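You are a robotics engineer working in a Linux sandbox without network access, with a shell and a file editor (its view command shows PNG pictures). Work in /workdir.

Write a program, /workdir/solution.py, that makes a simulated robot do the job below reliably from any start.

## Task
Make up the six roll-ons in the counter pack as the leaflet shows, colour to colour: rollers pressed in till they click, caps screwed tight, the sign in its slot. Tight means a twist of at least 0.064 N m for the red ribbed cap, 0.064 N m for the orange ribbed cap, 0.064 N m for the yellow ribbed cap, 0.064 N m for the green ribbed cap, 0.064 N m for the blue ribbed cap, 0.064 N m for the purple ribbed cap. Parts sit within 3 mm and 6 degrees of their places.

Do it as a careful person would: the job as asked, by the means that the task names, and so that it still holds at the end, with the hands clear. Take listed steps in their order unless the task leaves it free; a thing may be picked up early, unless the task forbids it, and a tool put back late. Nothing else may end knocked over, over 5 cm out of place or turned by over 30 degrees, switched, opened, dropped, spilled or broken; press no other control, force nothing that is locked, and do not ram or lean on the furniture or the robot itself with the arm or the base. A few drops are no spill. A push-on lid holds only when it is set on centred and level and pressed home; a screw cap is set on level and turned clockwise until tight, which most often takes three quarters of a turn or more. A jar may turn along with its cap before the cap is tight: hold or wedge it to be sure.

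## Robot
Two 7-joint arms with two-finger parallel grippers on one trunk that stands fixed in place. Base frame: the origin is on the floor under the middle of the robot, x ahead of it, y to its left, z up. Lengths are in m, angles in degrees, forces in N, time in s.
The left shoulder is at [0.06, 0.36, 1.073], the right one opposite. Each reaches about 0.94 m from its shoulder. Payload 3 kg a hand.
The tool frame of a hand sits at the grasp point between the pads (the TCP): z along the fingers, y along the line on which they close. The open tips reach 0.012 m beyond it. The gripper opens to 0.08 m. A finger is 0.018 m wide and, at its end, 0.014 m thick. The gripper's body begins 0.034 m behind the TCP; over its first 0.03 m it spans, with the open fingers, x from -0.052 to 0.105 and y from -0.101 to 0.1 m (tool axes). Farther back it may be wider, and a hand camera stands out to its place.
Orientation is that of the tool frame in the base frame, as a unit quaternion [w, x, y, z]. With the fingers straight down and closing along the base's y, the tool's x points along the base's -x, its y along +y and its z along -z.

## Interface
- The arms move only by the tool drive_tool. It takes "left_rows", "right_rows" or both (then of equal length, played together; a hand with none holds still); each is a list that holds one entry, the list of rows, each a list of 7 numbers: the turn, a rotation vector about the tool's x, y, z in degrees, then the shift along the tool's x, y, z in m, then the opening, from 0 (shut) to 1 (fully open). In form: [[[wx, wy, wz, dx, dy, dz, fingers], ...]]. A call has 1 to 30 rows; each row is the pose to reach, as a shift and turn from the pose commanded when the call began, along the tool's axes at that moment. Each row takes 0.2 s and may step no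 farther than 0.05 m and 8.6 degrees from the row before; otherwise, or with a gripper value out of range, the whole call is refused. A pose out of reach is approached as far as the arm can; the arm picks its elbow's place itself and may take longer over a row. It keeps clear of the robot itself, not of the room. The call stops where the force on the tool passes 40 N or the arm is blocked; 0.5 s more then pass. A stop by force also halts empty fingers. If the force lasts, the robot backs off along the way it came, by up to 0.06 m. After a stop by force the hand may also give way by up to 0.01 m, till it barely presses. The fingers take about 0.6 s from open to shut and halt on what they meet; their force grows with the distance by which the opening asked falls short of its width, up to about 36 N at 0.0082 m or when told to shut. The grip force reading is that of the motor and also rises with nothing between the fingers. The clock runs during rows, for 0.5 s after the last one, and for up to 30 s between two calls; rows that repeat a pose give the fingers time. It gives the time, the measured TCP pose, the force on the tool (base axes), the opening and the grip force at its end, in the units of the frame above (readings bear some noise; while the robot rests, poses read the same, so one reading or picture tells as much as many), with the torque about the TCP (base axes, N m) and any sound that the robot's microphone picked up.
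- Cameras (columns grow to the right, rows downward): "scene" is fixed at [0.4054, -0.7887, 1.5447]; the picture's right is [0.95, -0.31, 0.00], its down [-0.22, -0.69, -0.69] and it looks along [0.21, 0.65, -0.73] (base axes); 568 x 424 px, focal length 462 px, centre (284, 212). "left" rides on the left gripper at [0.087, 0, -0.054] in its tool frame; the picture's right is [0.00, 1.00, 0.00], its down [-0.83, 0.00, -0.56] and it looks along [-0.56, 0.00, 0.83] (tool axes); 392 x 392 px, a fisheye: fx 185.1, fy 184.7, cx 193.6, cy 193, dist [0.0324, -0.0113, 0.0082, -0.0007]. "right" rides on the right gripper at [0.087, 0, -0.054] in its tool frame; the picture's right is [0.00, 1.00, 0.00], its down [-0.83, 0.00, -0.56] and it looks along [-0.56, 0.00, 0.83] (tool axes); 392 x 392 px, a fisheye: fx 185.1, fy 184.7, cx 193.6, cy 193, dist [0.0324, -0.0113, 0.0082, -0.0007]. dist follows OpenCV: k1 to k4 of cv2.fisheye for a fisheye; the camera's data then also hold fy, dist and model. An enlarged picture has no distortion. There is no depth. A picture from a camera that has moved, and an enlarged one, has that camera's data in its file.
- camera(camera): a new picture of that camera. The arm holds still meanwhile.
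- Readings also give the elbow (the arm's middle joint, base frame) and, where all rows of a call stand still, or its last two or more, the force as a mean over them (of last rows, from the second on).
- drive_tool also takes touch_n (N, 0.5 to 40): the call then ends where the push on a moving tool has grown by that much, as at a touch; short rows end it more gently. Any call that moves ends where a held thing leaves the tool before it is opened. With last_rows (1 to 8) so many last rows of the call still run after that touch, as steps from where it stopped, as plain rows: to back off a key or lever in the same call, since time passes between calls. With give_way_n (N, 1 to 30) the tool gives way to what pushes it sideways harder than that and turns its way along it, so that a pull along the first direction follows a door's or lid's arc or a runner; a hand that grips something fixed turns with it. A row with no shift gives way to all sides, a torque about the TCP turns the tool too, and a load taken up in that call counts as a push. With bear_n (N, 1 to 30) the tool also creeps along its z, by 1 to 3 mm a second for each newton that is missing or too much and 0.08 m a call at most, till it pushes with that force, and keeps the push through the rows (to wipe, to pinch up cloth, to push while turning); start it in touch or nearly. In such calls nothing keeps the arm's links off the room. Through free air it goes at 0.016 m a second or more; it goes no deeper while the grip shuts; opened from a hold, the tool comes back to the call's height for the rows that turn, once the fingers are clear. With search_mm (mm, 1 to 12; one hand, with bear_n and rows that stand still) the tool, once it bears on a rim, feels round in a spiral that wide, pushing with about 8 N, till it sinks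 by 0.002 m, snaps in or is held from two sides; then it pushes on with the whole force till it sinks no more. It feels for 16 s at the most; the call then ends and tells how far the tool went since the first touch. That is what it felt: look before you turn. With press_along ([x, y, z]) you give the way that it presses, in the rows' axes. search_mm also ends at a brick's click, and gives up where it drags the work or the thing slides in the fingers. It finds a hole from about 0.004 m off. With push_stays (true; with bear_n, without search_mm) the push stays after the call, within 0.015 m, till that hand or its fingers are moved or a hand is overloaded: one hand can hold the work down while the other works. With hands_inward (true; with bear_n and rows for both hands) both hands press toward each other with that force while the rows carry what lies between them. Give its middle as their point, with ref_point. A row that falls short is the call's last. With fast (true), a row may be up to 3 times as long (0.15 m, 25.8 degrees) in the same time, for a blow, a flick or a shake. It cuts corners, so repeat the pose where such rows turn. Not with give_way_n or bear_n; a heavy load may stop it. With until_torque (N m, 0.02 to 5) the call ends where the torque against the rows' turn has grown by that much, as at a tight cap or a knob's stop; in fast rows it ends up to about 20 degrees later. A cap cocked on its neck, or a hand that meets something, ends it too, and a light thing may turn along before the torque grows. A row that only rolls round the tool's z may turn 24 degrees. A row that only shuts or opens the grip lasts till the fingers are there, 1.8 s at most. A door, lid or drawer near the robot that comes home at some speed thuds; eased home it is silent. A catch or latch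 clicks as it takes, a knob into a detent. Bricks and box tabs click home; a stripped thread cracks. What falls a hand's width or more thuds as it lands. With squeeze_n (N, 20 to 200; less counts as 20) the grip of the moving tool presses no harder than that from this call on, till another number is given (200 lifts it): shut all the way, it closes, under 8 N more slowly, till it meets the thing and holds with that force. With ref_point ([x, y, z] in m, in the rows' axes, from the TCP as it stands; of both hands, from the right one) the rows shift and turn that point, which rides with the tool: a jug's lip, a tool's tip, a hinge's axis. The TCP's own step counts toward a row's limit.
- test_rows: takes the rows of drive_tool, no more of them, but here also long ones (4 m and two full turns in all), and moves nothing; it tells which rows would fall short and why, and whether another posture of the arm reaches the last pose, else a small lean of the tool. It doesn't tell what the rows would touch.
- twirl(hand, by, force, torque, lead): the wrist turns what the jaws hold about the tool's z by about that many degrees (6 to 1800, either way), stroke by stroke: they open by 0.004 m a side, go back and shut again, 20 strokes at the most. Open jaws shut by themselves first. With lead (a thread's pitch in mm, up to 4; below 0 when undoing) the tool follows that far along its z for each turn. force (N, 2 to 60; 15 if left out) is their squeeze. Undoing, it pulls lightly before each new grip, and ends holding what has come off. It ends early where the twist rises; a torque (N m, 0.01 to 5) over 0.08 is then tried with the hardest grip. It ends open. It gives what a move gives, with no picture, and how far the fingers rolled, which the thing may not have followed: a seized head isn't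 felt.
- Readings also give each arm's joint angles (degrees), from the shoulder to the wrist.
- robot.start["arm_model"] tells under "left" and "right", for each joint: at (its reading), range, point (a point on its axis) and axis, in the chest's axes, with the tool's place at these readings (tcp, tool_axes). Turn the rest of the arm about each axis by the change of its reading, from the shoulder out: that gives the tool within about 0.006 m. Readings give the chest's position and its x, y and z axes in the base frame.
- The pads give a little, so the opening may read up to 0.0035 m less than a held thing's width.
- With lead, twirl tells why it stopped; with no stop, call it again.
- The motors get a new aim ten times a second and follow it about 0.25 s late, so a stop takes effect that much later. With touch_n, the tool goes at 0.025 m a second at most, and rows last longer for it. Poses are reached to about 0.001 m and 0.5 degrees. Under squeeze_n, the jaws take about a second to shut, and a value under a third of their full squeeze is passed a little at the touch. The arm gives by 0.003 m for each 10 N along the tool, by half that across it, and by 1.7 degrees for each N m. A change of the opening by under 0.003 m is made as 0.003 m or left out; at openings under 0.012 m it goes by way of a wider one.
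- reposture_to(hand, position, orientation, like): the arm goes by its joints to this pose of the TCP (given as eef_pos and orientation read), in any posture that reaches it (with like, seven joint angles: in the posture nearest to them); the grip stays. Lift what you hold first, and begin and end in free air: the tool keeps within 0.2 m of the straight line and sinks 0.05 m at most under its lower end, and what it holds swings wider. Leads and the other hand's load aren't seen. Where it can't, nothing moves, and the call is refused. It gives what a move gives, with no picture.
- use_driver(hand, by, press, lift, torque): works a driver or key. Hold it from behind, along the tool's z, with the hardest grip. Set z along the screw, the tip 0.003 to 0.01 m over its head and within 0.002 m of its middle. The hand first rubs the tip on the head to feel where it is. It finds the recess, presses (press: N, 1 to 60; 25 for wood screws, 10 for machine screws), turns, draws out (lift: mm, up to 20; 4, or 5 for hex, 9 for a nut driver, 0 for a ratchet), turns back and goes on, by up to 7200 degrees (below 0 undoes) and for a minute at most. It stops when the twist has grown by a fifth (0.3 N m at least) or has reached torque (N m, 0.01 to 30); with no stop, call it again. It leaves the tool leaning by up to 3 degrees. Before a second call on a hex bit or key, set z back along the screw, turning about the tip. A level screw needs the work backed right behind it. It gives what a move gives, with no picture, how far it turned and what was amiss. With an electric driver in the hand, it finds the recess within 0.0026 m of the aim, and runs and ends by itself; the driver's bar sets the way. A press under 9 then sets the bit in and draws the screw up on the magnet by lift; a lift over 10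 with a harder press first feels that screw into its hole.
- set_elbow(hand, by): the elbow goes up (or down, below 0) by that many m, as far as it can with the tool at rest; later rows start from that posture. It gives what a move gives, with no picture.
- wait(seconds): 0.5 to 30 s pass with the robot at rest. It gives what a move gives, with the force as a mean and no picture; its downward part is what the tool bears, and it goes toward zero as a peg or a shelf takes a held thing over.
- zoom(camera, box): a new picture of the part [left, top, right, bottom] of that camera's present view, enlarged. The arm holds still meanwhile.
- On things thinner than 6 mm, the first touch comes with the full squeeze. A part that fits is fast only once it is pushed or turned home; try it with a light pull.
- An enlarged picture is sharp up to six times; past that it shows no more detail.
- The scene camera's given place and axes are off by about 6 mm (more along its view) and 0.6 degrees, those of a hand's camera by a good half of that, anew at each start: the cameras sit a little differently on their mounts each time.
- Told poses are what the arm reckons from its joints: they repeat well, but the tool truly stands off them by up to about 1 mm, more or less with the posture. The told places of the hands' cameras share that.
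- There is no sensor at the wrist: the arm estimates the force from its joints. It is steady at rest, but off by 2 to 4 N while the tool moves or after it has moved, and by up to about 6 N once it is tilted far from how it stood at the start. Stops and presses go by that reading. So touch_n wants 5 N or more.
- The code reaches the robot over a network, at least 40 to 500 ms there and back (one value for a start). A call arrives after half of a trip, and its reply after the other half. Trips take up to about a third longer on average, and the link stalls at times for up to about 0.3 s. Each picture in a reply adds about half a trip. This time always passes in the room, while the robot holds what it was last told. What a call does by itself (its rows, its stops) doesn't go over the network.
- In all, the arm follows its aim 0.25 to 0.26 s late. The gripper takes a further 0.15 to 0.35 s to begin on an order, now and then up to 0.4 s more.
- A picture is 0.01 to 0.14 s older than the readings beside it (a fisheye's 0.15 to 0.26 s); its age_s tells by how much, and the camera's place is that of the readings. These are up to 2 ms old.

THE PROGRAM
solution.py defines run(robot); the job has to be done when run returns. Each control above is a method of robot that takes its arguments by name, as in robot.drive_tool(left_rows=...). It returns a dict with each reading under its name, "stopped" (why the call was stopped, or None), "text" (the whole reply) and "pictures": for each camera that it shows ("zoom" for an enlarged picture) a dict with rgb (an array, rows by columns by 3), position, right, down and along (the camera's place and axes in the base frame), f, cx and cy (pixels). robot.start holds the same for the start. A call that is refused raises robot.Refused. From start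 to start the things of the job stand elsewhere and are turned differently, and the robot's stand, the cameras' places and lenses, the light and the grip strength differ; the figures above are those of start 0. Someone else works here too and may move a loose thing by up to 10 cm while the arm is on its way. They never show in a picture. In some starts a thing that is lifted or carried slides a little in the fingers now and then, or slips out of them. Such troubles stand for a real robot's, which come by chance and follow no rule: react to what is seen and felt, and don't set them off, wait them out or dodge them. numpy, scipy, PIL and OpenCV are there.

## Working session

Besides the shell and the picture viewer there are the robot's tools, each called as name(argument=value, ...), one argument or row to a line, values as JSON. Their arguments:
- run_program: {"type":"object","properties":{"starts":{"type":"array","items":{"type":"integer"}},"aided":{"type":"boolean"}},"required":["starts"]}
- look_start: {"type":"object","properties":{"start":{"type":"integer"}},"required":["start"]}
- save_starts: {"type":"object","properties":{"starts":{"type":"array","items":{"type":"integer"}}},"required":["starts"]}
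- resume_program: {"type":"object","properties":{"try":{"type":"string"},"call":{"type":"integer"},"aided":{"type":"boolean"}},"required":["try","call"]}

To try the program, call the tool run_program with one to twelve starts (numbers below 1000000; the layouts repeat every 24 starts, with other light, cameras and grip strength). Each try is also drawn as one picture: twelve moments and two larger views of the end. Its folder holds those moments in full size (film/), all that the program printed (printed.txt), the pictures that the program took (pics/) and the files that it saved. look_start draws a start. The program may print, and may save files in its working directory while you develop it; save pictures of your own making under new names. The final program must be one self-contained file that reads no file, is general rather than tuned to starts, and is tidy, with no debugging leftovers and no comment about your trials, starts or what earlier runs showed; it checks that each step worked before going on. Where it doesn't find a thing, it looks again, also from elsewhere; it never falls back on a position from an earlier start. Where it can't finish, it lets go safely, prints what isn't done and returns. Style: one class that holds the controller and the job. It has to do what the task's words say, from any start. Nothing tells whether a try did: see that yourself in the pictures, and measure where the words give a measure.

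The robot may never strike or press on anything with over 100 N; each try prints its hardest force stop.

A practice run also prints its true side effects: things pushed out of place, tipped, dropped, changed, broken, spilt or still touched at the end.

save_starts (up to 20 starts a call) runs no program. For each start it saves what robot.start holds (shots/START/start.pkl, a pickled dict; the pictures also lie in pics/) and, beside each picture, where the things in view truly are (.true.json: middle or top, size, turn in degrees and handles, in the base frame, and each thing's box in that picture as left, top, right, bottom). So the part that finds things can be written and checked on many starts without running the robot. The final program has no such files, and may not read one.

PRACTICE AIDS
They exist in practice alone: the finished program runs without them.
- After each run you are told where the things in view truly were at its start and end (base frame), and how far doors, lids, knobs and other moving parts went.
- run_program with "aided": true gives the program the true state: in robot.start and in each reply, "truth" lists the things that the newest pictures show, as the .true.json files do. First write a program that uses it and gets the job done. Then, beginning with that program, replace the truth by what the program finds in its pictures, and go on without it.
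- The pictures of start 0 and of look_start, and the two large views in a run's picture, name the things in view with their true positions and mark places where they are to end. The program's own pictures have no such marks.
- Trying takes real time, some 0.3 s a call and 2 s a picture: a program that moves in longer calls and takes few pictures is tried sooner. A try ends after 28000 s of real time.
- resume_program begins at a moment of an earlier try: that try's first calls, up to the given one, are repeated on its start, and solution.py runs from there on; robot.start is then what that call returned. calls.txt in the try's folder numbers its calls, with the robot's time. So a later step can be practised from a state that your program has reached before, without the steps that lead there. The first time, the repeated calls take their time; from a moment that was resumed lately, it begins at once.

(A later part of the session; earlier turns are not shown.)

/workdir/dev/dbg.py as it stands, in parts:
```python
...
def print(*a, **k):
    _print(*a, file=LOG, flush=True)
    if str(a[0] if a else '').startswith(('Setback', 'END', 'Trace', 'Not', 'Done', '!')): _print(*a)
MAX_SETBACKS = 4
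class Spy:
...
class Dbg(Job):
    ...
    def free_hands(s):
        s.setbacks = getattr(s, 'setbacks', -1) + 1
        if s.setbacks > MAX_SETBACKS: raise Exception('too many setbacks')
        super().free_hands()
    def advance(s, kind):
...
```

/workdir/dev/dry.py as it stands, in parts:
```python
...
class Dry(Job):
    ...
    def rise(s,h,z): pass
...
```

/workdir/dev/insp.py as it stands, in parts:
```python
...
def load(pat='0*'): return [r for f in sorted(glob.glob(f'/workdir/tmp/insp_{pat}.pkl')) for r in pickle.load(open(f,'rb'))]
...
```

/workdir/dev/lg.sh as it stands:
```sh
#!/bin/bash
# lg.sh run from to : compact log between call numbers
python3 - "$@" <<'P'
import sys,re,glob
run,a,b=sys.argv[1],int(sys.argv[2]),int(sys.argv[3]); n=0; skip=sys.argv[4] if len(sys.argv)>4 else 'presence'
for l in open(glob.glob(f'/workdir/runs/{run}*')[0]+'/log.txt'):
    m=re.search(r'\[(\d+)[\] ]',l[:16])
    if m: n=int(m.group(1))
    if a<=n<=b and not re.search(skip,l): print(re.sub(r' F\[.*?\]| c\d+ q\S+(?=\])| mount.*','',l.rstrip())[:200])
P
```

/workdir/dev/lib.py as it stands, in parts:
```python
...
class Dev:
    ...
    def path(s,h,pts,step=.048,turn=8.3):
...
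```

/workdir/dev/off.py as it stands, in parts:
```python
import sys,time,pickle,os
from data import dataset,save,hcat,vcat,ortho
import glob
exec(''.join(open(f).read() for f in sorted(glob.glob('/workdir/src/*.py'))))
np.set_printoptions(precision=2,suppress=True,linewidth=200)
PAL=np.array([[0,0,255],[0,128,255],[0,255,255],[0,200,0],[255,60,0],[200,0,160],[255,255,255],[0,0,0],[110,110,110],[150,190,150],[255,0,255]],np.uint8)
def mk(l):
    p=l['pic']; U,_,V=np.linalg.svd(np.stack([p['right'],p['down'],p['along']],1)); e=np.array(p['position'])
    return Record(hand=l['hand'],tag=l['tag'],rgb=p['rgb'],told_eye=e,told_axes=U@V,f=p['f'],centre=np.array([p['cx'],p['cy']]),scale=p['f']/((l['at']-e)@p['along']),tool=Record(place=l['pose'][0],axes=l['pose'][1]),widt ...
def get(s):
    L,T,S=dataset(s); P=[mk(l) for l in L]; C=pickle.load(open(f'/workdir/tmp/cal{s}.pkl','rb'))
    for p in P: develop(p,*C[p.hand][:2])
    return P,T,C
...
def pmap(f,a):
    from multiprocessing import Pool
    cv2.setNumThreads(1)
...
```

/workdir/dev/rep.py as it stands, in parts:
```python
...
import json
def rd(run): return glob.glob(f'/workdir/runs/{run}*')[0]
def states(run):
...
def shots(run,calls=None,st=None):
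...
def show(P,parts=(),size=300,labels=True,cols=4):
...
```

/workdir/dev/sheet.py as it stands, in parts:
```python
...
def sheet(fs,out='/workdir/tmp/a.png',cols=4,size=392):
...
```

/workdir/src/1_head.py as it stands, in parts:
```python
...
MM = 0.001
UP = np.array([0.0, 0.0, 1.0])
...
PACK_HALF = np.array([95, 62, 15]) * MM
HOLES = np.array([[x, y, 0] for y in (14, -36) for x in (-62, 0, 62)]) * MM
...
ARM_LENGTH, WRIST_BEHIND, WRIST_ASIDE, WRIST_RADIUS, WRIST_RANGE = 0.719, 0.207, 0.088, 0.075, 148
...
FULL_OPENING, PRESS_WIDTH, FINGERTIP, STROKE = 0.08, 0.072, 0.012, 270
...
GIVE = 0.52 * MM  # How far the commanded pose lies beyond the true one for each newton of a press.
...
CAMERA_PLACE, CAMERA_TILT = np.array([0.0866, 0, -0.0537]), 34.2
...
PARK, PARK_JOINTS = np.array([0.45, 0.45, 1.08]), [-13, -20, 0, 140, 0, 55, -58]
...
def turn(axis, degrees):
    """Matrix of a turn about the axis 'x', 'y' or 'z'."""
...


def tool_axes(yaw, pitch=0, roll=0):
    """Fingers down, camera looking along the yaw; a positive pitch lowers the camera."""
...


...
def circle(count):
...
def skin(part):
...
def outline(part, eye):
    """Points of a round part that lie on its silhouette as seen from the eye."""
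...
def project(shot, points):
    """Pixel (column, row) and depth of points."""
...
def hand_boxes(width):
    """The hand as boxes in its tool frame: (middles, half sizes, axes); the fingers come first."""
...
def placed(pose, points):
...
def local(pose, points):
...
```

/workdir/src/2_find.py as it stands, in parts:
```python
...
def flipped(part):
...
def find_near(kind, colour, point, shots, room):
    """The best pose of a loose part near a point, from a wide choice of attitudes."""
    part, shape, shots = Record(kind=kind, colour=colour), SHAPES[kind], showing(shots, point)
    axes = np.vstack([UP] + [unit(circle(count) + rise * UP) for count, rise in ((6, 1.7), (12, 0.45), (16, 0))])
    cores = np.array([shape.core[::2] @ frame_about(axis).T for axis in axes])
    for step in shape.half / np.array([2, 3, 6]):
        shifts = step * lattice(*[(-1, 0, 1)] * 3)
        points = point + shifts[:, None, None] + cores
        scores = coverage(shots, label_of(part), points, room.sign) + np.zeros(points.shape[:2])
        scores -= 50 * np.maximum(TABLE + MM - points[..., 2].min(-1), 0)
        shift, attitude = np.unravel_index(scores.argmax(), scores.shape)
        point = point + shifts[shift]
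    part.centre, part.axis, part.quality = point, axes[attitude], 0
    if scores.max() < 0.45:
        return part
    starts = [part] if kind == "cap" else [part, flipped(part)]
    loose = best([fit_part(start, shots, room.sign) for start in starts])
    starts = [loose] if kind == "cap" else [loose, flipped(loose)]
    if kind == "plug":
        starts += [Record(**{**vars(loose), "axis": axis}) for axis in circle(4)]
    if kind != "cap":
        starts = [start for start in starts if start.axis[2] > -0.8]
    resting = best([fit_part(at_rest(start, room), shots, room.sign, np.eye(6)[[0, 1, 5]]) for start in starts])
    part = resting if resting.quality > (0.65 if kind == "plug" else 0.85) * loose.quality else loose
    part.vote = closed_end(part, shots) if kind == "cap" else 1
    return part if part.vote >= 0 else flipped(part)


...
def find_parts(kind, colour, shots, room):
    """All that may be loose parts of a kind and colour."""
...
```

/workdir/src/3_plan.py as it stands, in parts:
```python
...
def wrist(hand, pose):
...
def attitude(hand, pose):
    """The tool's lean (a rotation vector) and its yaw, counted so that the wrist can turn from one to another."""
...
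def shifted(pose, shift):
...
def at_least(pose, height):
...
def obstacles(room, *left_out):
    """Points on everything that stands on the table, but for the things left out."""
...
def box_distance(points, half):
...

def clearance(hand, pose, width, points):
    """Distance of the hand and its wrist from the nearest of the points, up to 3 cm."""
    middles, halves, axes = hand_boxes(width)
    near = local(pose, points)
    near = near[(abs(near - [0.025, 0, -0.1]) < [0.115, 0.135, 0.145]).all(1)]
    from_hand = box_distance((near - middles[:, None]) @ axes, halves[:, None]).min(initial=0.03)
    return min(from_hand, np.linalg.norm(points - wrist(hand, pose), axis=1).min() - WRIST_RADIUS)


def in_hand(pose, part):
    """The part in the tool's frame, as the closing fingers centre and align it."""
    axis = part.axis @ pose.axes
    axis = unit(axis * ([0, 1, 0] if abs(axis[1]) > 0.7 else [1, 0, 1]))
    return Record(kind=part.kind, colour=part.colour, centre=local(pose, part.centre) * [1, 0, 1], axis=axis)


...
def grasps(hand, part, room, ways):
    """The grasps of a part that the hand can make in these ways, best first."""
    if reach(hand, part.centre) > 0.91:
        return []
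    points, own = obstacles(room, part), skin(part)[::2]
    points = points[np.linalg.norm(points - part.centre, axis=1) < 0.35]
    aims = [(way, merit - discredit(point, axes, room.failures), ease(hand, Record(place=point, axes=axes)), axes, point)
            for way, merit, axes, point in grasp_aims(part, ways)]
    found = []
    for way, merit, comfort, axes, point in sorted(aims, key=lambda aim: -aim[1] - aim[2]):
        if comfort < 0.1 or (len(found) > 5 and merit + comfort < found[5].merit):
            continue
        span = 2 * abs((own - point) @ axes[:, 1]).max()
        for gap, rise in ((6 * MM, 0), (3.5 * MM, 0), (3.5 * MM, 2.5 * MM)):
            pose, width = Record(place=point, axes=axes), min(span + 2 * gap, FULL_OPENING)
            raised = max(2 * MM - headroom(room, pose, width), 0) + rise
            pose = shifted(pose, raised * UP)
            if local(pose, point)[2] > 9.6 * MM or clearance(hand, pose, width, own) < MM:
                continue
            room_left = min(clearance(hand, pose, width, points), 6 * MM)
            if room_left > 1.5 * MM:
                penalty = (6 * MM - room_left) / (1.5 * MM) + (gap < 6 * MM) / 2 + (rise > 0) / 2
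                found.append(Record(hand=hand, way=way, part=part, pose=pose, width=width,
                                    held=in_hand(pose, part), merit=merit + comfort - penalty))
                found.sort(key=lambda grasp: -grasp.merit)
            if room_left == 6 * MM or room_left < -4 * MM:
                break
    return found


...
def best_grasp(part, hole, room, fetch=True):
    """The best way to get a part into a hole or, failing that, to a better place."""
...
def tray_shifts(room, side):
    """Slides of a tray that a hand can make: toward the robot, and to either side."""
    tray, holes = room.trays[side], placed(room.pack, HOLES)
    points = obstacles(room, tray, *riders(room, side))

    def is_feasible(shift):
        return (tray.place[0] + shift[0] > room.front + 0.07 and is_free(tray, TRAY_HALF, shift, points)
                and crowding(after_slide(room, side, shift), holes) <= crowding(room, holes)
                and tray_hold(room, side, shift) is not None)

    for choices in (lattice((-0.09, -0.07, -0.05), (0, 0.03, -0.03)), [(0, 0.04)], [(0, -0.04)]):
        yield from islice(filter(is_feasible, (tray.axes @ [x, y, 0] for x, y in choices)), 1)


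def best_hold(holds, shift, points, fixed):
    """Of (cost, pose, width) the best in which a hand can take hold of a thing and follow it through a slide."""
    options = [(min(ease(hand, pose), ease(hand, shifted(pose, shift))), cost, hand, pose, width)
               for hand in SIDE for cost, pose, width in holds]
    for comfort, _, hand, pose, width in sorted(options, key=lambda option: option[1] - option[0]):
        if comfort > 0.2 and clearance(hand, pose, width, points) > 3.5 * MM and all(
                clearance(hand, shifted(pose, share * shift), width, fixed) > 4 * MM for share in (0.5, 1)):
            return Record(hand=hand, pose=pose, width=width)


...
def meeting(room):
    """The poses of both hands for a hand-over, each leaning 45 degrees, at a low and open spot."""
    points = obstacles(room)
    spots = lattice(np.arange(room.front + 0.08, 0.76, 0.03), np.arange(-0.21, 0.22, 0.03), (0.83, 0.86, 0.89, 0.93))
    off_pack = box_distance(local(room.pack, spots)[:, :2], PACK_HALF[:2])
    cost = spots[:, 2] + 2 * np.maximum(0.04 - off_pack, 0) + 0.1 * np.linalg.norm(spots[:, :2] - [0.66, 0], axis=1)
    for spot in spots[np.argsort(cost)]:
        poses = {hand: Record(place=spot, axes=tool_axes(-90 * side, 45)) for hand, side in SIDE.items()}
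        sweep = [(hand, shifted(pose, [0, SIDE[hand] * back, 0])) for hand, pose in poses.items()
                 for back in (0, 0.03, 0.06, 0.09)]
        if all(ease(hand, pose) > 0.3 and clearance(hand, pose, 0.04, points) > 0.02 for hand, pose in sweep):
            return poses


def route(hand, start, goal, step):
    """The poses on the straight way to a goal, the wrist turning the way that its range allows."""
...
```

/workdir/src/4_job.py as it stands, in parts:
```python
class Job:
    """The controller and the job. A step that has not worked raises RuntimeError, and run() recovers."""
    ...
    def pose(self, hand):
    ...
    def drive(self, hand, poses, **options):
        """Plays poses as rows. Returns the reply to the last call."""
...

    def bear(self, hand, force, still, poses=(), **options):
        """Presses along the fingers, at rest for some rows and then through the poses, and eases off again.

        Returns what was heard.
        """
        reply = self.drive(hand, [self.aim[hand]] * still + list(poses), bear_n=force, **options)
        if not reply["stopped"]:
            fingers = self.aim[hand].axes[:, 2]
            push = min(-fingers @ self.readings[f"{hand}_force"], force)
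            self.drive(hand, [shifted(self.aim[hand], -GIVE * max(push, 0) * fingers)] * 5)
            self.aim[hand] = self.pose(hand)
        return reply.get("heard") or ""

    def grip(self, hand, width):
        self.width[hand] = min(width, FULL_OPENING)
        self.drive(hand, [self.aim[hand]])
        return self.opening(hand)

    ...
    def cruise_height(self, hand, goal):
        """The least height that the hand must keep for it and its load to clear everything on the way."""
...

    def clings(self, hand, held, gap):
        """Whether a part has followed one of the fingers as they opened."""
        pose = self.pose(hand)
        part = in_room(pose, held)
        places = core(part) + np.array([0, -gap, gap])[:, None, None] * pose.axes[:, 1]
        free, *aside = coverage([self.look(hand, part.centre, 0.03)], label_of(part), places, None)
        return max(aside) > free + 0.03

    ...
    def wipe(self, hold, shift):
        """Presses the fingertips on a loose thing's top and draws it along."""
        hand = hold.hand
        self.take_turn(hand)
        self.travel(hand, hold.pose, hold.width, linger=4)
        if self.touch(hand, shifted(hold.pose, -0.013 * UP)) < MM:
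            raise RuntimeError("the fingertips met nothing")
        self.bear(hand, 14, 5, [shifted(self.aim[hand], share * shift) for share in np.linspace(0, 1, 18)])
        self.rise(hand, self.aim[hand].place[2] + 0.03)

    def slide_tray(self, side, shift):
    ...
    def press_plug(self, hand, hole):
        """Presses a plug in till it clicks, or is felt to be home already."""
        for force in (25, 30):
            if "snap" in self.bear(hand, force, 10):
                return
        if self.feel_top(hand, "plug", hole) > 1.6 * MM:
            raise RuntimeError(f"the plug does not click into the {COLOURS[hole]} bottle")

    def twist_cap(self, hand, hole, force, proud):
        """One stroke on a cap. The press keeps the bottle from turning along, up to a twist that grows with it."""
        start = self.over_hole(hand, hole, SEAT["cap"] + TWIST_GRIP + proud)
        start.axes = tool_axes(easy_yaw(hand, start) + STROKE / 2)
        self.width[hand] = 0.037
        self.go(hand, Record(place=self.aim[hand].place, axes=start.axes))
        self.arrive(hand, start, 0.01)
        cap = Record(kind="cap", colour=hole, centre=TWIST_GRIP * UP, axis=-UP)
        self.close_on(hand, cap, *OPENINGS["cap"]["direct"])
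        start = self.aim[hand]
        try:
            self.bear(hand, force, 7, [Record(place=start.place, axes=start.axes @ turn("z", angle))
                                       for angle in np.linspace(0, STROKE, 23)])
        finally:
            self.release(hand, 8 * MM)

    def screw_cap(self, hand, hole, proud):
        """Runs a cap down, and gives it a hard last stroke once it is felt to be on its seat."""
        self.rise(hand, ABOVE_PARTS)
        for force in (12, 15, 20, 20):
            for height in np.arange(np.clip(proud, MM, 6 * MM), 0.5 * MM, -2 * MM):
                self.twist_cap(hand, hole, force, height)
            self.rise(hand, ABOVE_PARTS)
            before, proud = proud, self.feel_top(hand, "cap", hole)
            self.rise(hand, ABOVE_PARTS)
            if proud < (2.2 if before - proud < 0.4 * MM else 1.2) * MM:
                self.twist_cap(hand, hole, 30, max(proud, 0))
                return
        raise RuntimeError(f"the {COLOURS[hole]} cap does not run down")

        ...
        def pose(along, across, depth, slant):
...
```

```bash
cd /workdir/dev; export OMP_NUM_THREADS=1 OPENBLAS_NUM_THREADS=1; sed -n '695,708p' ../runs/044_start22/calls.txt; cat > t55.py <<'E'
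from rep import *
S=states('044_start22'); st=S[693]; room=st['room']; s2=S[704]
print('aim before',st['aim']['right'].place, st['aim']['left'].place)
for k in ('left_eef_pos','left_orientation','left_force','left_joint angles','left_elbow','right_eef_pos','right_joint angles','right_elbow','left_opening'): print(k,s2['readings'][k])
print(s2['readings']['text'][:300])
print(room.pack.place,room.pack.yaw)
P=shots('044_start22',range(693,705))
for p in P: print(p.n,p.hand,p.tool.place,[(t['centre'],t['yaw']) for t in p.truth if 'pack' in t['name']])
for f in s2['failures']: print(f.place, attitude('left',f))
room=s2['room']; part=min(room.parts,key=lambda p:np.linalg.norm(p.centre-[.6418,-.0353,.747]))
g=best_grasp(part,0,room); print(g.hand,g.way,g.pose.place,attitude(g.hand,g.pose),g.width,g.merit)
w,x,y,z=s2['readings']['left_orientation']; pose=Record(place=np.array(s2['readings']['left_eef_pos']),axes=Rotation.from_quat([x,y,z,w]).as_matrix())
print(attitude('left',pose),clearance('left',pose,.03,obstacles(room)))
E
python3 t55.py
```

```text
695 1391.7 s drive_tool
696 1393.8 s reposture_to
697 1398.5 s drive_tool
698 1398.7 s zoom
699 1403.5 s drive_tool
700 1403.7 s zoom
701 1407.5 s drive_tool
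702 1410.0 s drive_tool
703 1411.8 s reposture_to
704 1415.7 s drive_tool
705 1417.4 s drive_tool
706 1419.5 s drive_tool
707 1422.5 s drive_tool
708 1424.2 s drive_tool
aim before [ 0.45 -0.45  1.08] [0.66 0.09 0.87]
left_eef_pos [0.6319, -0.0048, 0.8102]
left_orientation [-0.12, 0.657, 0.736, 0.111]
left_force [-0.6, 0.8, 6.8]
left_joint angles [22.6, 50.9, 17.6, 81.0, -30.5, 66.2, -31.4]
left_elbow [0.3219, 0.223, 1.2109]
right_eef_pos [0.4499, -0.4498, 1.0804]
right_joint angles [-12.1, -26.4, -0.8, 144.1, -0.1, 62.1, -58.1]
right_elbow [-0.005, -0.3472, 1.3932]
left_opening 0.0258
t: 1415.7
left_eef_pos: [0.6319, -0.0048, 0.8102]
left_orientation: [-0.12, 0.657, 0.736, 0.111]
left_force: [-0.6, 0.8, 6.8]
left_moment: [0.15, 0.09, -0.05]
left_opening: 0.0258
left_grasp_force: 0.2
left_joint angles: [22.6, 50.9, 17.6, 81.0, -30.5, 66.2, -31.4]
left_elbow: [0.3219, 0.223, 1.2109
[0.64 0.12 0.77] 53.72184323984754
698 right [ 0.61 -0.05  0.89] [([0.635, 0.116, 0.755], 54.0)]
700 right [ 0.65 -0.11  0.88] [([0.635, 0.116, 0.755], 54.0)]
left fetch [ 0.64 -0.03  0.76] (array([0.35, 0.02, 0.  ]), np.float64(-86.58111156395856)) 0.026400000000000184 -1.5839429157680724
(array([0.33, 0.03, 0.  ]), np.float64(-83.50822217035017)) 0.03
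```

```bash
cd /workdir/dev; export OMP_NUM_THREADS=1 OPENBLAS_NUM_THREADS=1; cat >> t55.py <<'E'
j=Job.__new__(Job); vars(j).update(s2); j.aim={'left':Record(place=PARK,axes=tool_axes(-45))}
above = shifted(g.pose, max(skin(part)[:, 2].max() + 0.025 - g.pose.place[2], 0.03) * UP)
h=j.cruise_height('left',above); print('h',h,above.place)
pts=obstacles(room)
for p in route('left',j.aim['left'],at_least(above,h),.04)[-5:]: print(p.place*1e3,clearance('left',p,.08,pts),clearance('left',p,.026,pts), placed(p,CAMERA_PLACE)*1e3)
print(room.done, placed(room.pack,HOLES)*1e3)
print([(q.kind,q.colour,(q.centre*1e3).round()) for q in room.parts])
P=shots('044_start22',range(705,740))
print([(t['name'],t['centre'],t['yaw']) for t in P[1].truth if 'pack' in t['name'] or 'bottle' in t['name']])
E
python3 t55.py | tail -16; grep -n "pack\|wipe\|drag" ../runs/044_start22/log.txt | grep -v "sight" | sed 's/ sign.*//' | cut -c1-100
```

```text
left fetch [ 0.64 -0.03  0.76] (array([0.35, 0.02, 0.  ]), np.float64(-86.58111156395856)) 0.026400000000000184 -1.5839429157680724
(array([0.33, 0.03, 0.  ]), np.float64(-83.50822217035017)) 0.03
h 0.785 [ 0.64 -0.03  0.79]
[590.52  96.31 864.66] 0.03 0.03 [569.8  163.81 938.13]
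[603.29  64.15 845.08] 0.01894967295394694 0.012014291555919971 [586.76 130.85 920.32]
[616.07  32.   825.51] 0.0194746437013512 -0.0032516935944219144 [603.76  97.66 902.45]
[628.84  -0.15 805.93] 0.03 0.02442528436046737 [620.8   64.24 884.49]
[641.62 -32.31 786.35] 0.02268872882210844 0.02081518466239351 [637.86  30.59 866.43]
[('bottle', 4), ('bottle', 3), ('bottle', 2), ('bottle', 5), ('bottle', 1), ('bottle', 0), ('plug', 3), ('plug', 0), ('plug', 4)] [[587.5   74.79 770.  ]
 [624.18 124.77 770.  ]
 [660.87 174.75 770.  ]
 [627.81  45.2  770.  ]
 [664.49  95.18 770.  ]
 [701.18 145.17 770.  ]]
[('cap', 5, array([ 640., -273.,  756.])), ('cap', 2, array([ 651., -345.,  750.])), ('cap', 4, array([740., -66., 756.])), ('cap', 0, array([871., -58., 750.])), ('cap', 3, array([ 860., -174.,  750.])), ('plug', None, array([ 868., -269.,  747.])), ('cap', 1, array([546.,  27., 750.])), ('plug', None, array([589., -70., 753.])), ('plug', None, array([642., -35., 747.]))]
[('counter pack', [0.649, 0.055, 0.755], 59.0), ('red slim bottle', [0.605, 0.009, 0.778], 109.0), ('orange slim bottle', [0.637, 0.063, 0.778], 173.0), ('yellow slim bottle', [0.669, 0.116, 0.778], -20.0), ('green slim bottle', [0.648, -0.016, 0.778], 115.0), ('blue slim bottle', [0.68, 0.037, 0.778], 92.0), ('purple slim bottle', [0.712, 0.09, 0.778], -121.0)]
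3:  survey pack err [-0.5 -0.6] 0.4
4:[98 t159 c36 q-28,-1] wipe  [-40.  -5.   0.]
7:[104 t204 c36 q5,-1] seek_pack left
8:[109 t214 c37 q2,-1] wipe  [-50.   0.   0.]
11:[115 t229 c37 q6,-1] seek_pack left
13:  survey pack err [-0.3 -0.4] -0.5
82:[402 t808 c79 q-8,-20] drag  [-89.5  -9.4   0. ] 0.034
86:  survey pack err [0.2 0.1] 0.4
163:  survey pack err [-0.1 -0.4] 0.2
452:  survey pack err [0.1 0.7] 0.2
454:[1753 t3627 c226 q12,46] drag  [90.  8.  0.] 0.034
458:  survey pack err [0.1 0.6] 0.3
```

```bash
cd /workdir/dev; export OMP_NUM_THREADS=1 OPENBLAS_NUM_THREADS=1; cat > t56.py <<'E'
from rep import *
import sheet
ims=[]
for r,a,b,c in (('044_start19',1286,1298,4),('044_start19',1363,1374,4),('044_start4',1299,1308,0)):
    S=states(r); k=min(k for k in S if k>a); room=S[a]['room']
    P=shots(r,range(a,b+1))
    f=[x for x in find_parts('cap',c,P[:2],room)]
    print(r,[(x.centre*1e3,x.axis,round(x.quality,2)) for x in f],[(p.centre*1e3,p.axis,round(p.quality,2)) for p in room.parts if p.colour==c])
    for p in P:
        im=p.rgb[:,:,::-1].copy()
        for u in project(p,outline(f[0],p.eye))[0]: cv2.circle(im,tuple(map(int,u)),1,(255,0,255),-1)
        ims+=[im,PAL[p.labels]]
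sheet.sheet(ims,cols=6,size=250)
E
python3 t56.py; ./lg.sh 044_start10 1604 1700 | head -20
```

```text
[1604 t3327] pick right hand over m1.0 cap1 [ 751.2 -122.9  750.5] yaw96 lean0
  touch [1610] short 0.8 z 754.2
  grip 19.7
*[1612 t3342] hand_over right
  touch [1620] short 0.7 z 904.3
Setback: the grip on the cap reads 0.0 mm.
*[1626 t3374] free_hands
[1627 t3376] set_down right
  touch [1630] short 19.7 z 773.6
  clings [1633] False true y -0.0
[1637 t3393] survey
  survey pack err [-0.9  0.3] 0.4 sign True c1:70
*[1697 t3460] advance cap
  INSP cap q0.83 vote -0.31 err [-0.8  0.1  0. ] tilt 180 (est 180)Traceback (most recent call last):
  File "/workdir/dev/t56.py", line 8, in <module>
    print(r,[(x.centre*1e3,x.axis,round(x.quality,2)) for x in f],[(p.centre*1e3,p.axis,round(p.quality,2)) for p in room.parts if p.colour==c])
                                                                                              ^^^^^^^^^
AttributeError: 'types.SimpleNamespace' object has no attribute 'quality'
```

View /workdir/tmp/a.png

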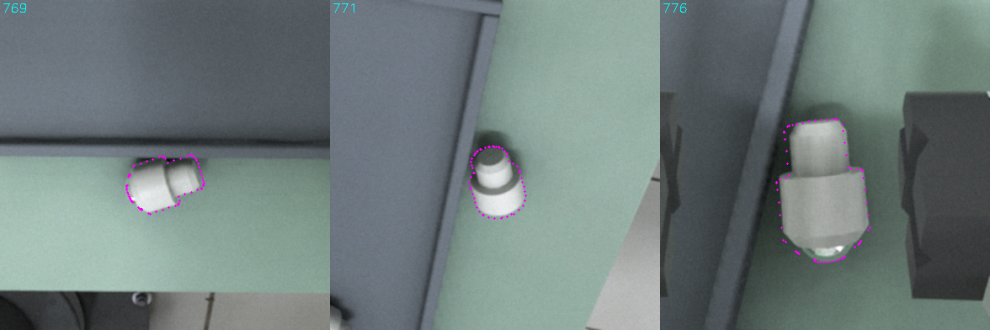

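```bash
cd /workdir/dev; export OMP_NUM_THREADS=1 OPENBLAS_NUM_THREADS=1; sed -i "s/round(p.quality,2)) for p in room/round(getattr(p,'quality',-1),2)) for p in room/" t56.py; python3 t56.py
```

```text
044_start19 [(array([ 758.83, -240.15,  760.  ]), array([0., 0., 1.]), np.float64(0.48)), (array([ 757.77, -241.95,  760.39]), array([ 0.35, -0.29,  0.89]), np.float64(0.65)), (array([ 757.61, -241.42,  760.39]), array([ 0.32, -0.25,  0.91]), np.float64(0.67))] [(array([ 762. , -240. ,  756.5]), array([-1.,  0.,  0.]), -1)]
044_start19 [(array([ 769.54, -231.86,  762.18]), array([-0.  , -0.58,  0.81]), np.float64(0.77))] [(array([ 771.71, -229.15,  756.5 ]), array([-0.81,  0.58,  0.  ]), np.float64(0.79))]
044_start4 [(array([ 860.98, -145.04,  754.  ]), array([0., 0., 1.]), np.float64(0.57)), (array([ 860.98, -145.04,  754.  ]), array([0., 0., 1.]), np.float64(0.57)), (array([ 860.98, -145.04,  754.  ]), array([0., 0., 1.]), np.float64(0.57))] [(array([ 861.38, -141.5 ,  750.5 ]), array([-0.26, -0.97,  0.  ]), np.float64(0.75))]
```

View /workdir/tmp/a.png

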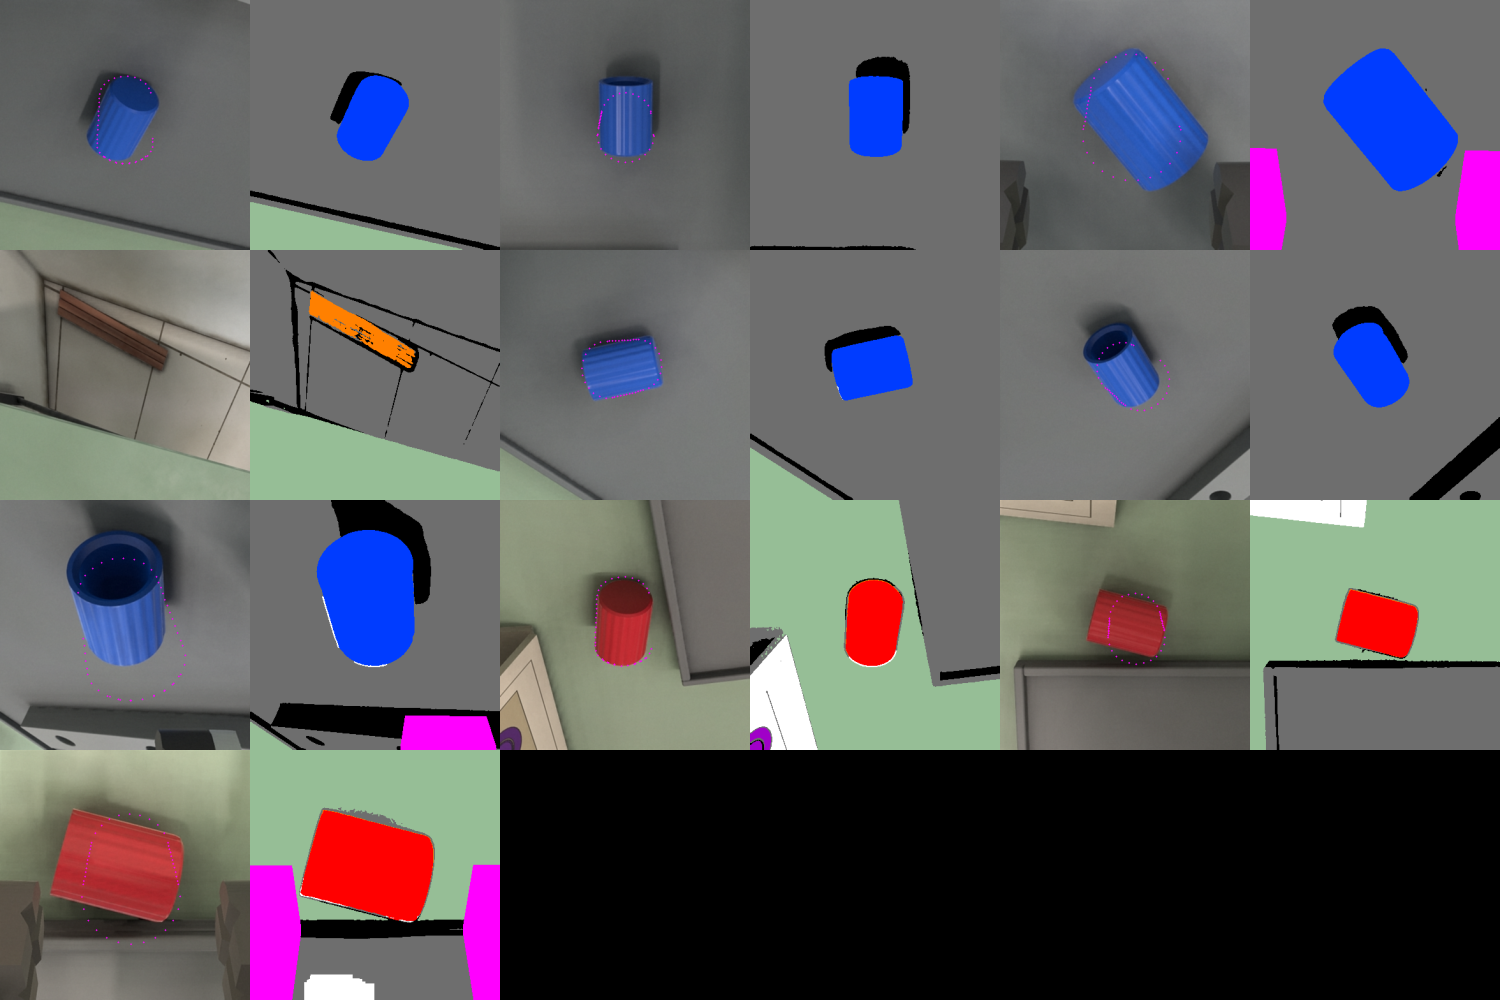

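```bash
cd /workdir/dev; export OMP_NUM_THREADS=1 OPENBLAS_NUM_THREADS=1; cat > t57.py <<'E'
from rep import *
import re
for d in sorted(glob.glob(f'/workdir/runs/{sys.argv[1]}')):
    r=d.split('/')[-1]; L=open(d+'/log.txt').read().split('\n')
    ev=[i for i,l in enumerate(L) if 'slipped out' in l]
    if not ev: continue
    f=open(d+'/states.pkl','rb'); S=[]
    while True:
        try: S.append(pickle.load(f))
        except EOFError: break
    for i in ev:
        kind=L[i].split()[2]; n=int(re.search(r'\[(\d+)',L[i+1])[1])
        st=[v for k,v in S if k==n][-1]; nx=[v for k,v in S if k>n+40]
        l=[l for l in L[i-3:i] if 'left the tool' in l]; hand='left' if l and '(left hand' in l[0] else 'right'
        at=np.array(st['readings'][hand+'_eef_pos']); old=st['room']
        if not nx: continue
        new=[p for p in nx[0]['room'].parts if p.kind==kind and all(np.linalg.norm(p.centre-q.centre)>.012 for q in old.parts)]
        print(r,kind,hand,'at',(at*1e3).round(),'offpack %.0f'%(1e3*box_distance(local(old.pack,at)[:2],PACK_HALF[:2])),'->',[((p.centre*1e3).round(),'d%.0f'%(1e3*np.linalg.norm((p.centre-at)[:2]))) for p in new],'front',round(old.front,3))
E
python3 t57.py '04[34]_*'
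```

```text
043_start3 cap right at [ 732. -260.  830.] offpack 232 -> [(array([ 733., -246.,  768.]), 'd15')] front 0.562
043_start6 cap right at [ 669. -107.  860.] offpack 74 -> [(array([ 571., -118.,  750.]), 'd99')] front 0.562
043_start8 cap right at [ 788. -188.  810.] offpack 212 -> [(array([ 793., -185.,  756.]), 'd7')] front 0.512
043_start9 plug right at [ 672. -321.  830.] offpack 335 -> [(array([ 673., -290.,  753.]), 'd30')] front 0.562
044_start10 plug left at [ 661. -150.  875.] offpack 126 -> [(array([ 660., -124.,  747.]), 'd27')] front 0.562
044_start10 cap right at [ 687. -393.  817.] offpack 368 -> [(array([ 768., -494.,  750.]), 'd129')] front 0.562
044_start20 plug left at [ 648. -115.  860.] offpack 40 -> [(array([ 635., -153.,  747.]), 'd40')] front 0.512
044_start20 cap left at [ 592. -184.  845.] offpack 129 -> [(array([ 590., -213.,  760.]), 'd28')] front 0.512
044_start20 cap right at [ 676. -292.  813.] offpack 211 -> [(array([ 659., -292.,  761.]), 'd17')] front 0.512
044_start20 cap right at [ 591. -228.  830.] offpack 164 -> [(array([ 591., -287.,  756.]), 'd59')] front 0.512
044_start21 cap right at [ 711. -210.  861.] offpack 194 -> [(array([ 712., -104.,  750.]), 'd107')] front 0.512
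044_start7 cap right at [ 651. -209.  830.] offpack 213 -> [(array([ 675., -244.,  768.]), 'd43')] front 0.512
```

```bash
cd /workdir; cat > tmp/e3.py <<'E'
import sys; sys.path.insert(0,'/workdir/dev'); from ed import *
cut(P,'def clearance(','def in_hand(','''def clearance(hand, pose, width, points, hollow=False):
    """Distance of the hand and its wrist from the nearest of the points, up to 3 cm.

    Unless it is hollow, the hand includes the space between its fingers.
    """
    middles, halves, axes = hand_boxes(width)
    near = local(pose, points)
    near = near[(abs(near - [0.025, 0, -0.1]) < [0.115, 0.135, 0.145]).all(1)]
    from_hand = box_distance((near - middles[:, None]) @ axes, halves[:, None]).min(initial=0.03)
    from_gap = np.inf if hollow else box_distance(near + 0.011 * UP, [0.009, width / 2, 0.023]).min(initial=0.03)
    return min(from_hand, from_gap, np.linalg.norm(points - wrist(hand, pose), axis=1).min() - WRIST_RADIUS)


''')
sub(P,'clearance(hand, pose, width, own) < MM','clearance(hand, pose, width, own, hollow=True) < MM')
sub(P,'comfort > 0.2 and clearance(hand, pose, width, points) > 3.5 * MM and all(','comfort > 0.2 and clearance(hand, pose, width, points, hollow=True) > 3.5 * MM and all(')
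sub(P,'"""Slides of a tray that a hand can make: toward the robot, and to either side."""','"""Slides of a tray that a hand can make: toward the robot, to either side, and away."""')
sub(P,'[(0, 0.04)], [(0, -0.04)]):','[(0, 0.04)], [(0, -0.04)], [(0.04, 0)]):')
sub(P,'''    cost = spots[:, 2] + 2 * np.maximum(0.04 - off_pack, 0) + 0.1 * np.linalg.norm(spots[:, :2] - [0.66, 0], axis=1)
''','''    cost = (spots[:, 2] + 2 * np.maximum(0.04 - off_pack, 0) + 0.3 * np.maximum(0.1 - off_pack, 0)
            + 0.4 * np.maximum(room.front + 0.18 - spots[:, 0], 0) + 0.05 * abs(spots[:, 1]))
''')
sub(P,'np.arange(room.front + 0.08, 0.76, 0.03), np.arange(-0.21, 0.22, 0.03), (0.83, 0.86, 0.89, 0.93))','np.arange(room.front + 0.08, 0.8, 0.02), np.arange(-0.24, 0.25, 0.02), np.arange(0.82, 0.95, 0.02))')
sub(P,'''each leaning 45 degrees, at a low and open spot."""''','''each leaning 45 degrees, low and away from the pack and the edge."""''')
sub(F,'''    starts = [loose] if kind == "cap" else [loose, flipped(loose)]
    if kind == "plug":
        starts += [Record(**{**vars(loose), "axis": axis}) for axis in circle(4)]
    if kind != "cap":
        starts = [start for start in starts if start.axis[2] > -0.8]
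''','''    others = {"bottle": [-loose.axis], "plug": [-loose.axis, *circle(4)], "cap": [UP, *circle(8)[:4]]}[kind]
    starts = [Record(**{**vars(loose), "axis": axis}) for axis in [loose.axis, *others] if axis[2] > -0.8]
''')
cut(J,'    def bear(self','    def grip(self','''    def bear(self, hand, force, still, poses=(), **options):
        """Presses along the fingers, at rest for some rows and then through the poses, and eases off again.

        Returns the reply to the press.
        """
        reply = self.drive(hand, [self.aim[hand]] * still + list(poses), bear_n=force, **options)
        if not reply["stopped"]:
            fingers = self.aim[hand].axes[:, 2]
            push = min(-fingers @ self.readings[f"{hand}_force"], force)
            self.drive(hand, [shifted(self.aim[hand], -GIVE * max(push, 0) * fingers)] * 5)
            self.aim[hand] = self.pose(hand)
        return reply

''')
sub(J,'if "snap" in self.bear(hand, force, 10):','if "snap" in (self.bear(hand, force, 10).get("heard") or ""):')
sub(J,'''        self.bear(hand, 14, 5, [shifted(self.aim[hand], share * shift) for share in np.linspace(0, 1, 18)])
        self.rise(hand, self.aim[hand].place[2] + 0.03)
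''','''        pressing = shifted(self.pose(hand), -12 * GIVE * UP)
        self.drive(hand, route(hand, self.aim[hand], pressing, 2 * MM)
                   + route(hand, pressing, shifted(pressing, shift), 4 * MM) + [shifted(pressing, shift)] * 2)
        self.rise(hand, self.aim[hand].place[2] + 0.035)
''')
sub(J,'''        """One stroke on a cap. The press keeps the bottle from turning along, up to a twist that grows with it."""
''','''        """One stroke on a cap. Returns whether it ran to its end.

        The press keeps the bottle from turning along, up to a twist that grows with it.
        """
''')
sub(J,'''            self.bear(hand, force, 7, [Record(place=start.place, axes=start.axes @ turn("z", angle))
                                       for angle in np.linspace(0, STROKE, 23)])
''','''            return not self.bear(hand, force, 7, [Record(place=start.place, axes=start.axes @ turn("z", angle))
                                                  for angle in np.linspace(0, STROKE, 23)])["stopped"]
''')
sub(J,'''            if proud < (2.2 if before - proud < 0.4 * MM else 1.2) * MM:
                self.twist_cap(hand, hole, 30, max(proud, 0))
                return
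''','''            is_seated = proud < (2.2 if before - proud < 0.4 * MM else 1.2) * MM
            if is_seated and any(self.twist_cap(hand, hole, hard, max(proud, 0)) for hard in (30, 28, 26)):
                return
''')
sub(D,"        s.setbacks = getattr(s, 'setbacks', -1) + 1\n","        s.setbacks = getattr(s, 'setbacks', -1) + 1\n        if 'left the tool' in str(getattr(s.robot, 'last', {}).get('stopped')) or s.sign_in: s.setbacks -= 1\n")
sub(D,"    def clings(s","""    def rise(s, hand, height):
        import inspect as I
        if I.stack()[1].function == 'wipe': print('  wiped F', np.array(s.readings[hand+'_force']), s.pose(hand).place*1e3)
        super().rise(hand, height)
    def clings(s""")
sub(D,'MAX_SETBACKS = 4','MAX_SETBACKS = 5')
E
python3 tmp/e3.py; cd dev; export OMP_NUM_THREADS=1 OPENBLAS_NUM_THREADS=1; python3 t56.py; cat insp.py | head -30; (timeout 1500 python3 dry.py "range(24)" > ../tmp/dry.txt 2>&1 &)
```

```text
044_start19 [(array([ 762.42, -240.16,  756.5 ]), array([-1.  , -0.01, -0.  ]), np.float64(0.95)), (array([ 762.42, -240.16,  756.5 ]), array([-1.  , -0.01, -0.  ]), np.float64(0.95)), (array([ 762.42, -240.16,  756.5 ]), array([-1.  , -0.01, -0.  ]), np.float64(0.95))] [(array([ 762. , -240. ,  756.5]), array([-1.,  0.,  0.]), -1)]
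044_start19 [(array([ 772.06, -229.57,  756.5 ]), array([-0.81,  0.58,  0.  ]), np.float64(0.99)), (array([ 772.06, -229.57,  756.5 ]), array([-0.81,  0.58,  0.  ]), np.float64(0.99))] [(array([ 771.71, -229.15,  756.5 ]), array([-0.81,  0.58,  0.  ]), np.float64(0.79))]
044_start4 [(array([ 861.65, -141.39,  750.5 ]), array([-0.26, -0.97, -0.  ]), np.float64(0.89)), (array([ 861.65, -141.39,  750.5 ]), array([-0.26, -0.97, -0.  ]), np.float64(0.89)), (array([ 861.65, -141.39,  750.5 ]), array([-0.26, -0.97, -0.  ]), np.float64(0.89)), (array([ 861.59, -141.62,  750.5 ]), array([-0.26, -0.97,  0.  ]), np.float64(0.95)), (array([ 861.59, -141.62,  750.5 ]), array([-0.26, -0.97,  0.  ]), np.float64(0.95))] [(array([ 861.38, -141.5 ,  750.5 ]), array([-0.26, -0.97,  0.  ]), np.float64(0.75))]
"""collect all inspections of runs -> tmp/insp_RUN.pkl : (run, n, kind, colour, logline, shots, room)"""
from rep import *
import re
def one(f):
    L=open(f).read().split('\n'); run=f.split('/')[-2]; S=states(run); out=[]; want=[]
    for i,l in enumerate(L):
        m=re.match(r'\*\[(\d+) .*\] advance (\w+)',l)
        if not m: continue
        for j in range(i+1,min(i+4,len(L)-1)):
            if 'INSP' in L[j] or 'is not where it was' in L[j]:
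                nx=next((x for x in L[j+1:] if re.match(r'\*?\[(\d+)',x)),None)
                if nx: want.append((int(m[1]),int(re.match(r'\*?\[(\d+)',nx)[1]),m[2],L[j],nx))
                break
            if L[j].startswith('*'): break
    ids={n for a,b,*_ in want for n in range(a+1,b+1)} if want else set()
    A=shots(run,ids)
    for a,b,kind,l,nx in want:
        P=[p for p in A if a<p.n<=b]
        for p in P: p.gaps={}
        if len(P)==2: out.append(Record(run=run,n=b,kind=kind,line=l,next=nx,shots=P,room=S[a]['room']))
    pickle.dump(out,open(f'/workdir/tmp/insp_{run}.pkl','wb')); return len(out)
def load(pat='0*'): return [r for f in sorted(glob.glob(f'/workdir/tmp/insp_{pat}.pkl')) for r in pickle.load(open(f,'rb'))]
if __name__=='__main__': print(pmap(one,sorted(glob.glob(f'/workdir/runs/{sys.argv[1]}/log.txt'))))
```

```bash
cd /workdir/dev; export OMP_NUM_THREADS=1 OPENBLAS_NUM_THREADS=1; cat > t58.py <<'E'
from rep import *
import re
L=[]
for s in (2,7,16,19,21,23):
    r=f'044_start{s}'; r=[x for x in glob.glob('/workdir/runs/'+r)][0].split('/')[-1]
    T=open(f'/workdir/runs/{r}/log.txt').read().split('\n')
    i=[i for i,l in enumerate(T) if 'HELD plug' in l][3]
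    n=int(re.search(r'\[(\d+)',T[i-1])[1])
    L+=shots(r+'/',range(n,n+4))[:1] if False else [p for p in shots(r,range(n,n+4))][:1]
show(L,size=330,cols=4)
E
sed -i "s#def rd(run): return glob.glob(f'/workdir/runs/{run}\*')\[0\]#def rd(run): return (glob.glob(f'/workdir/runs/{run}') or glob.glob(f'/workdir/runs/{run}*'))[0]#" rep.py; sed -i "s#glob.glob(f'/workdir/runs/{run}\*')\[0\]#(glob.glob(f'/workdir/runs/{run}') or glob.glob(f'/workdir/runs/{run}*'))[0]#" lg.sh; python3 t58.py
```

```text
(no output)
```

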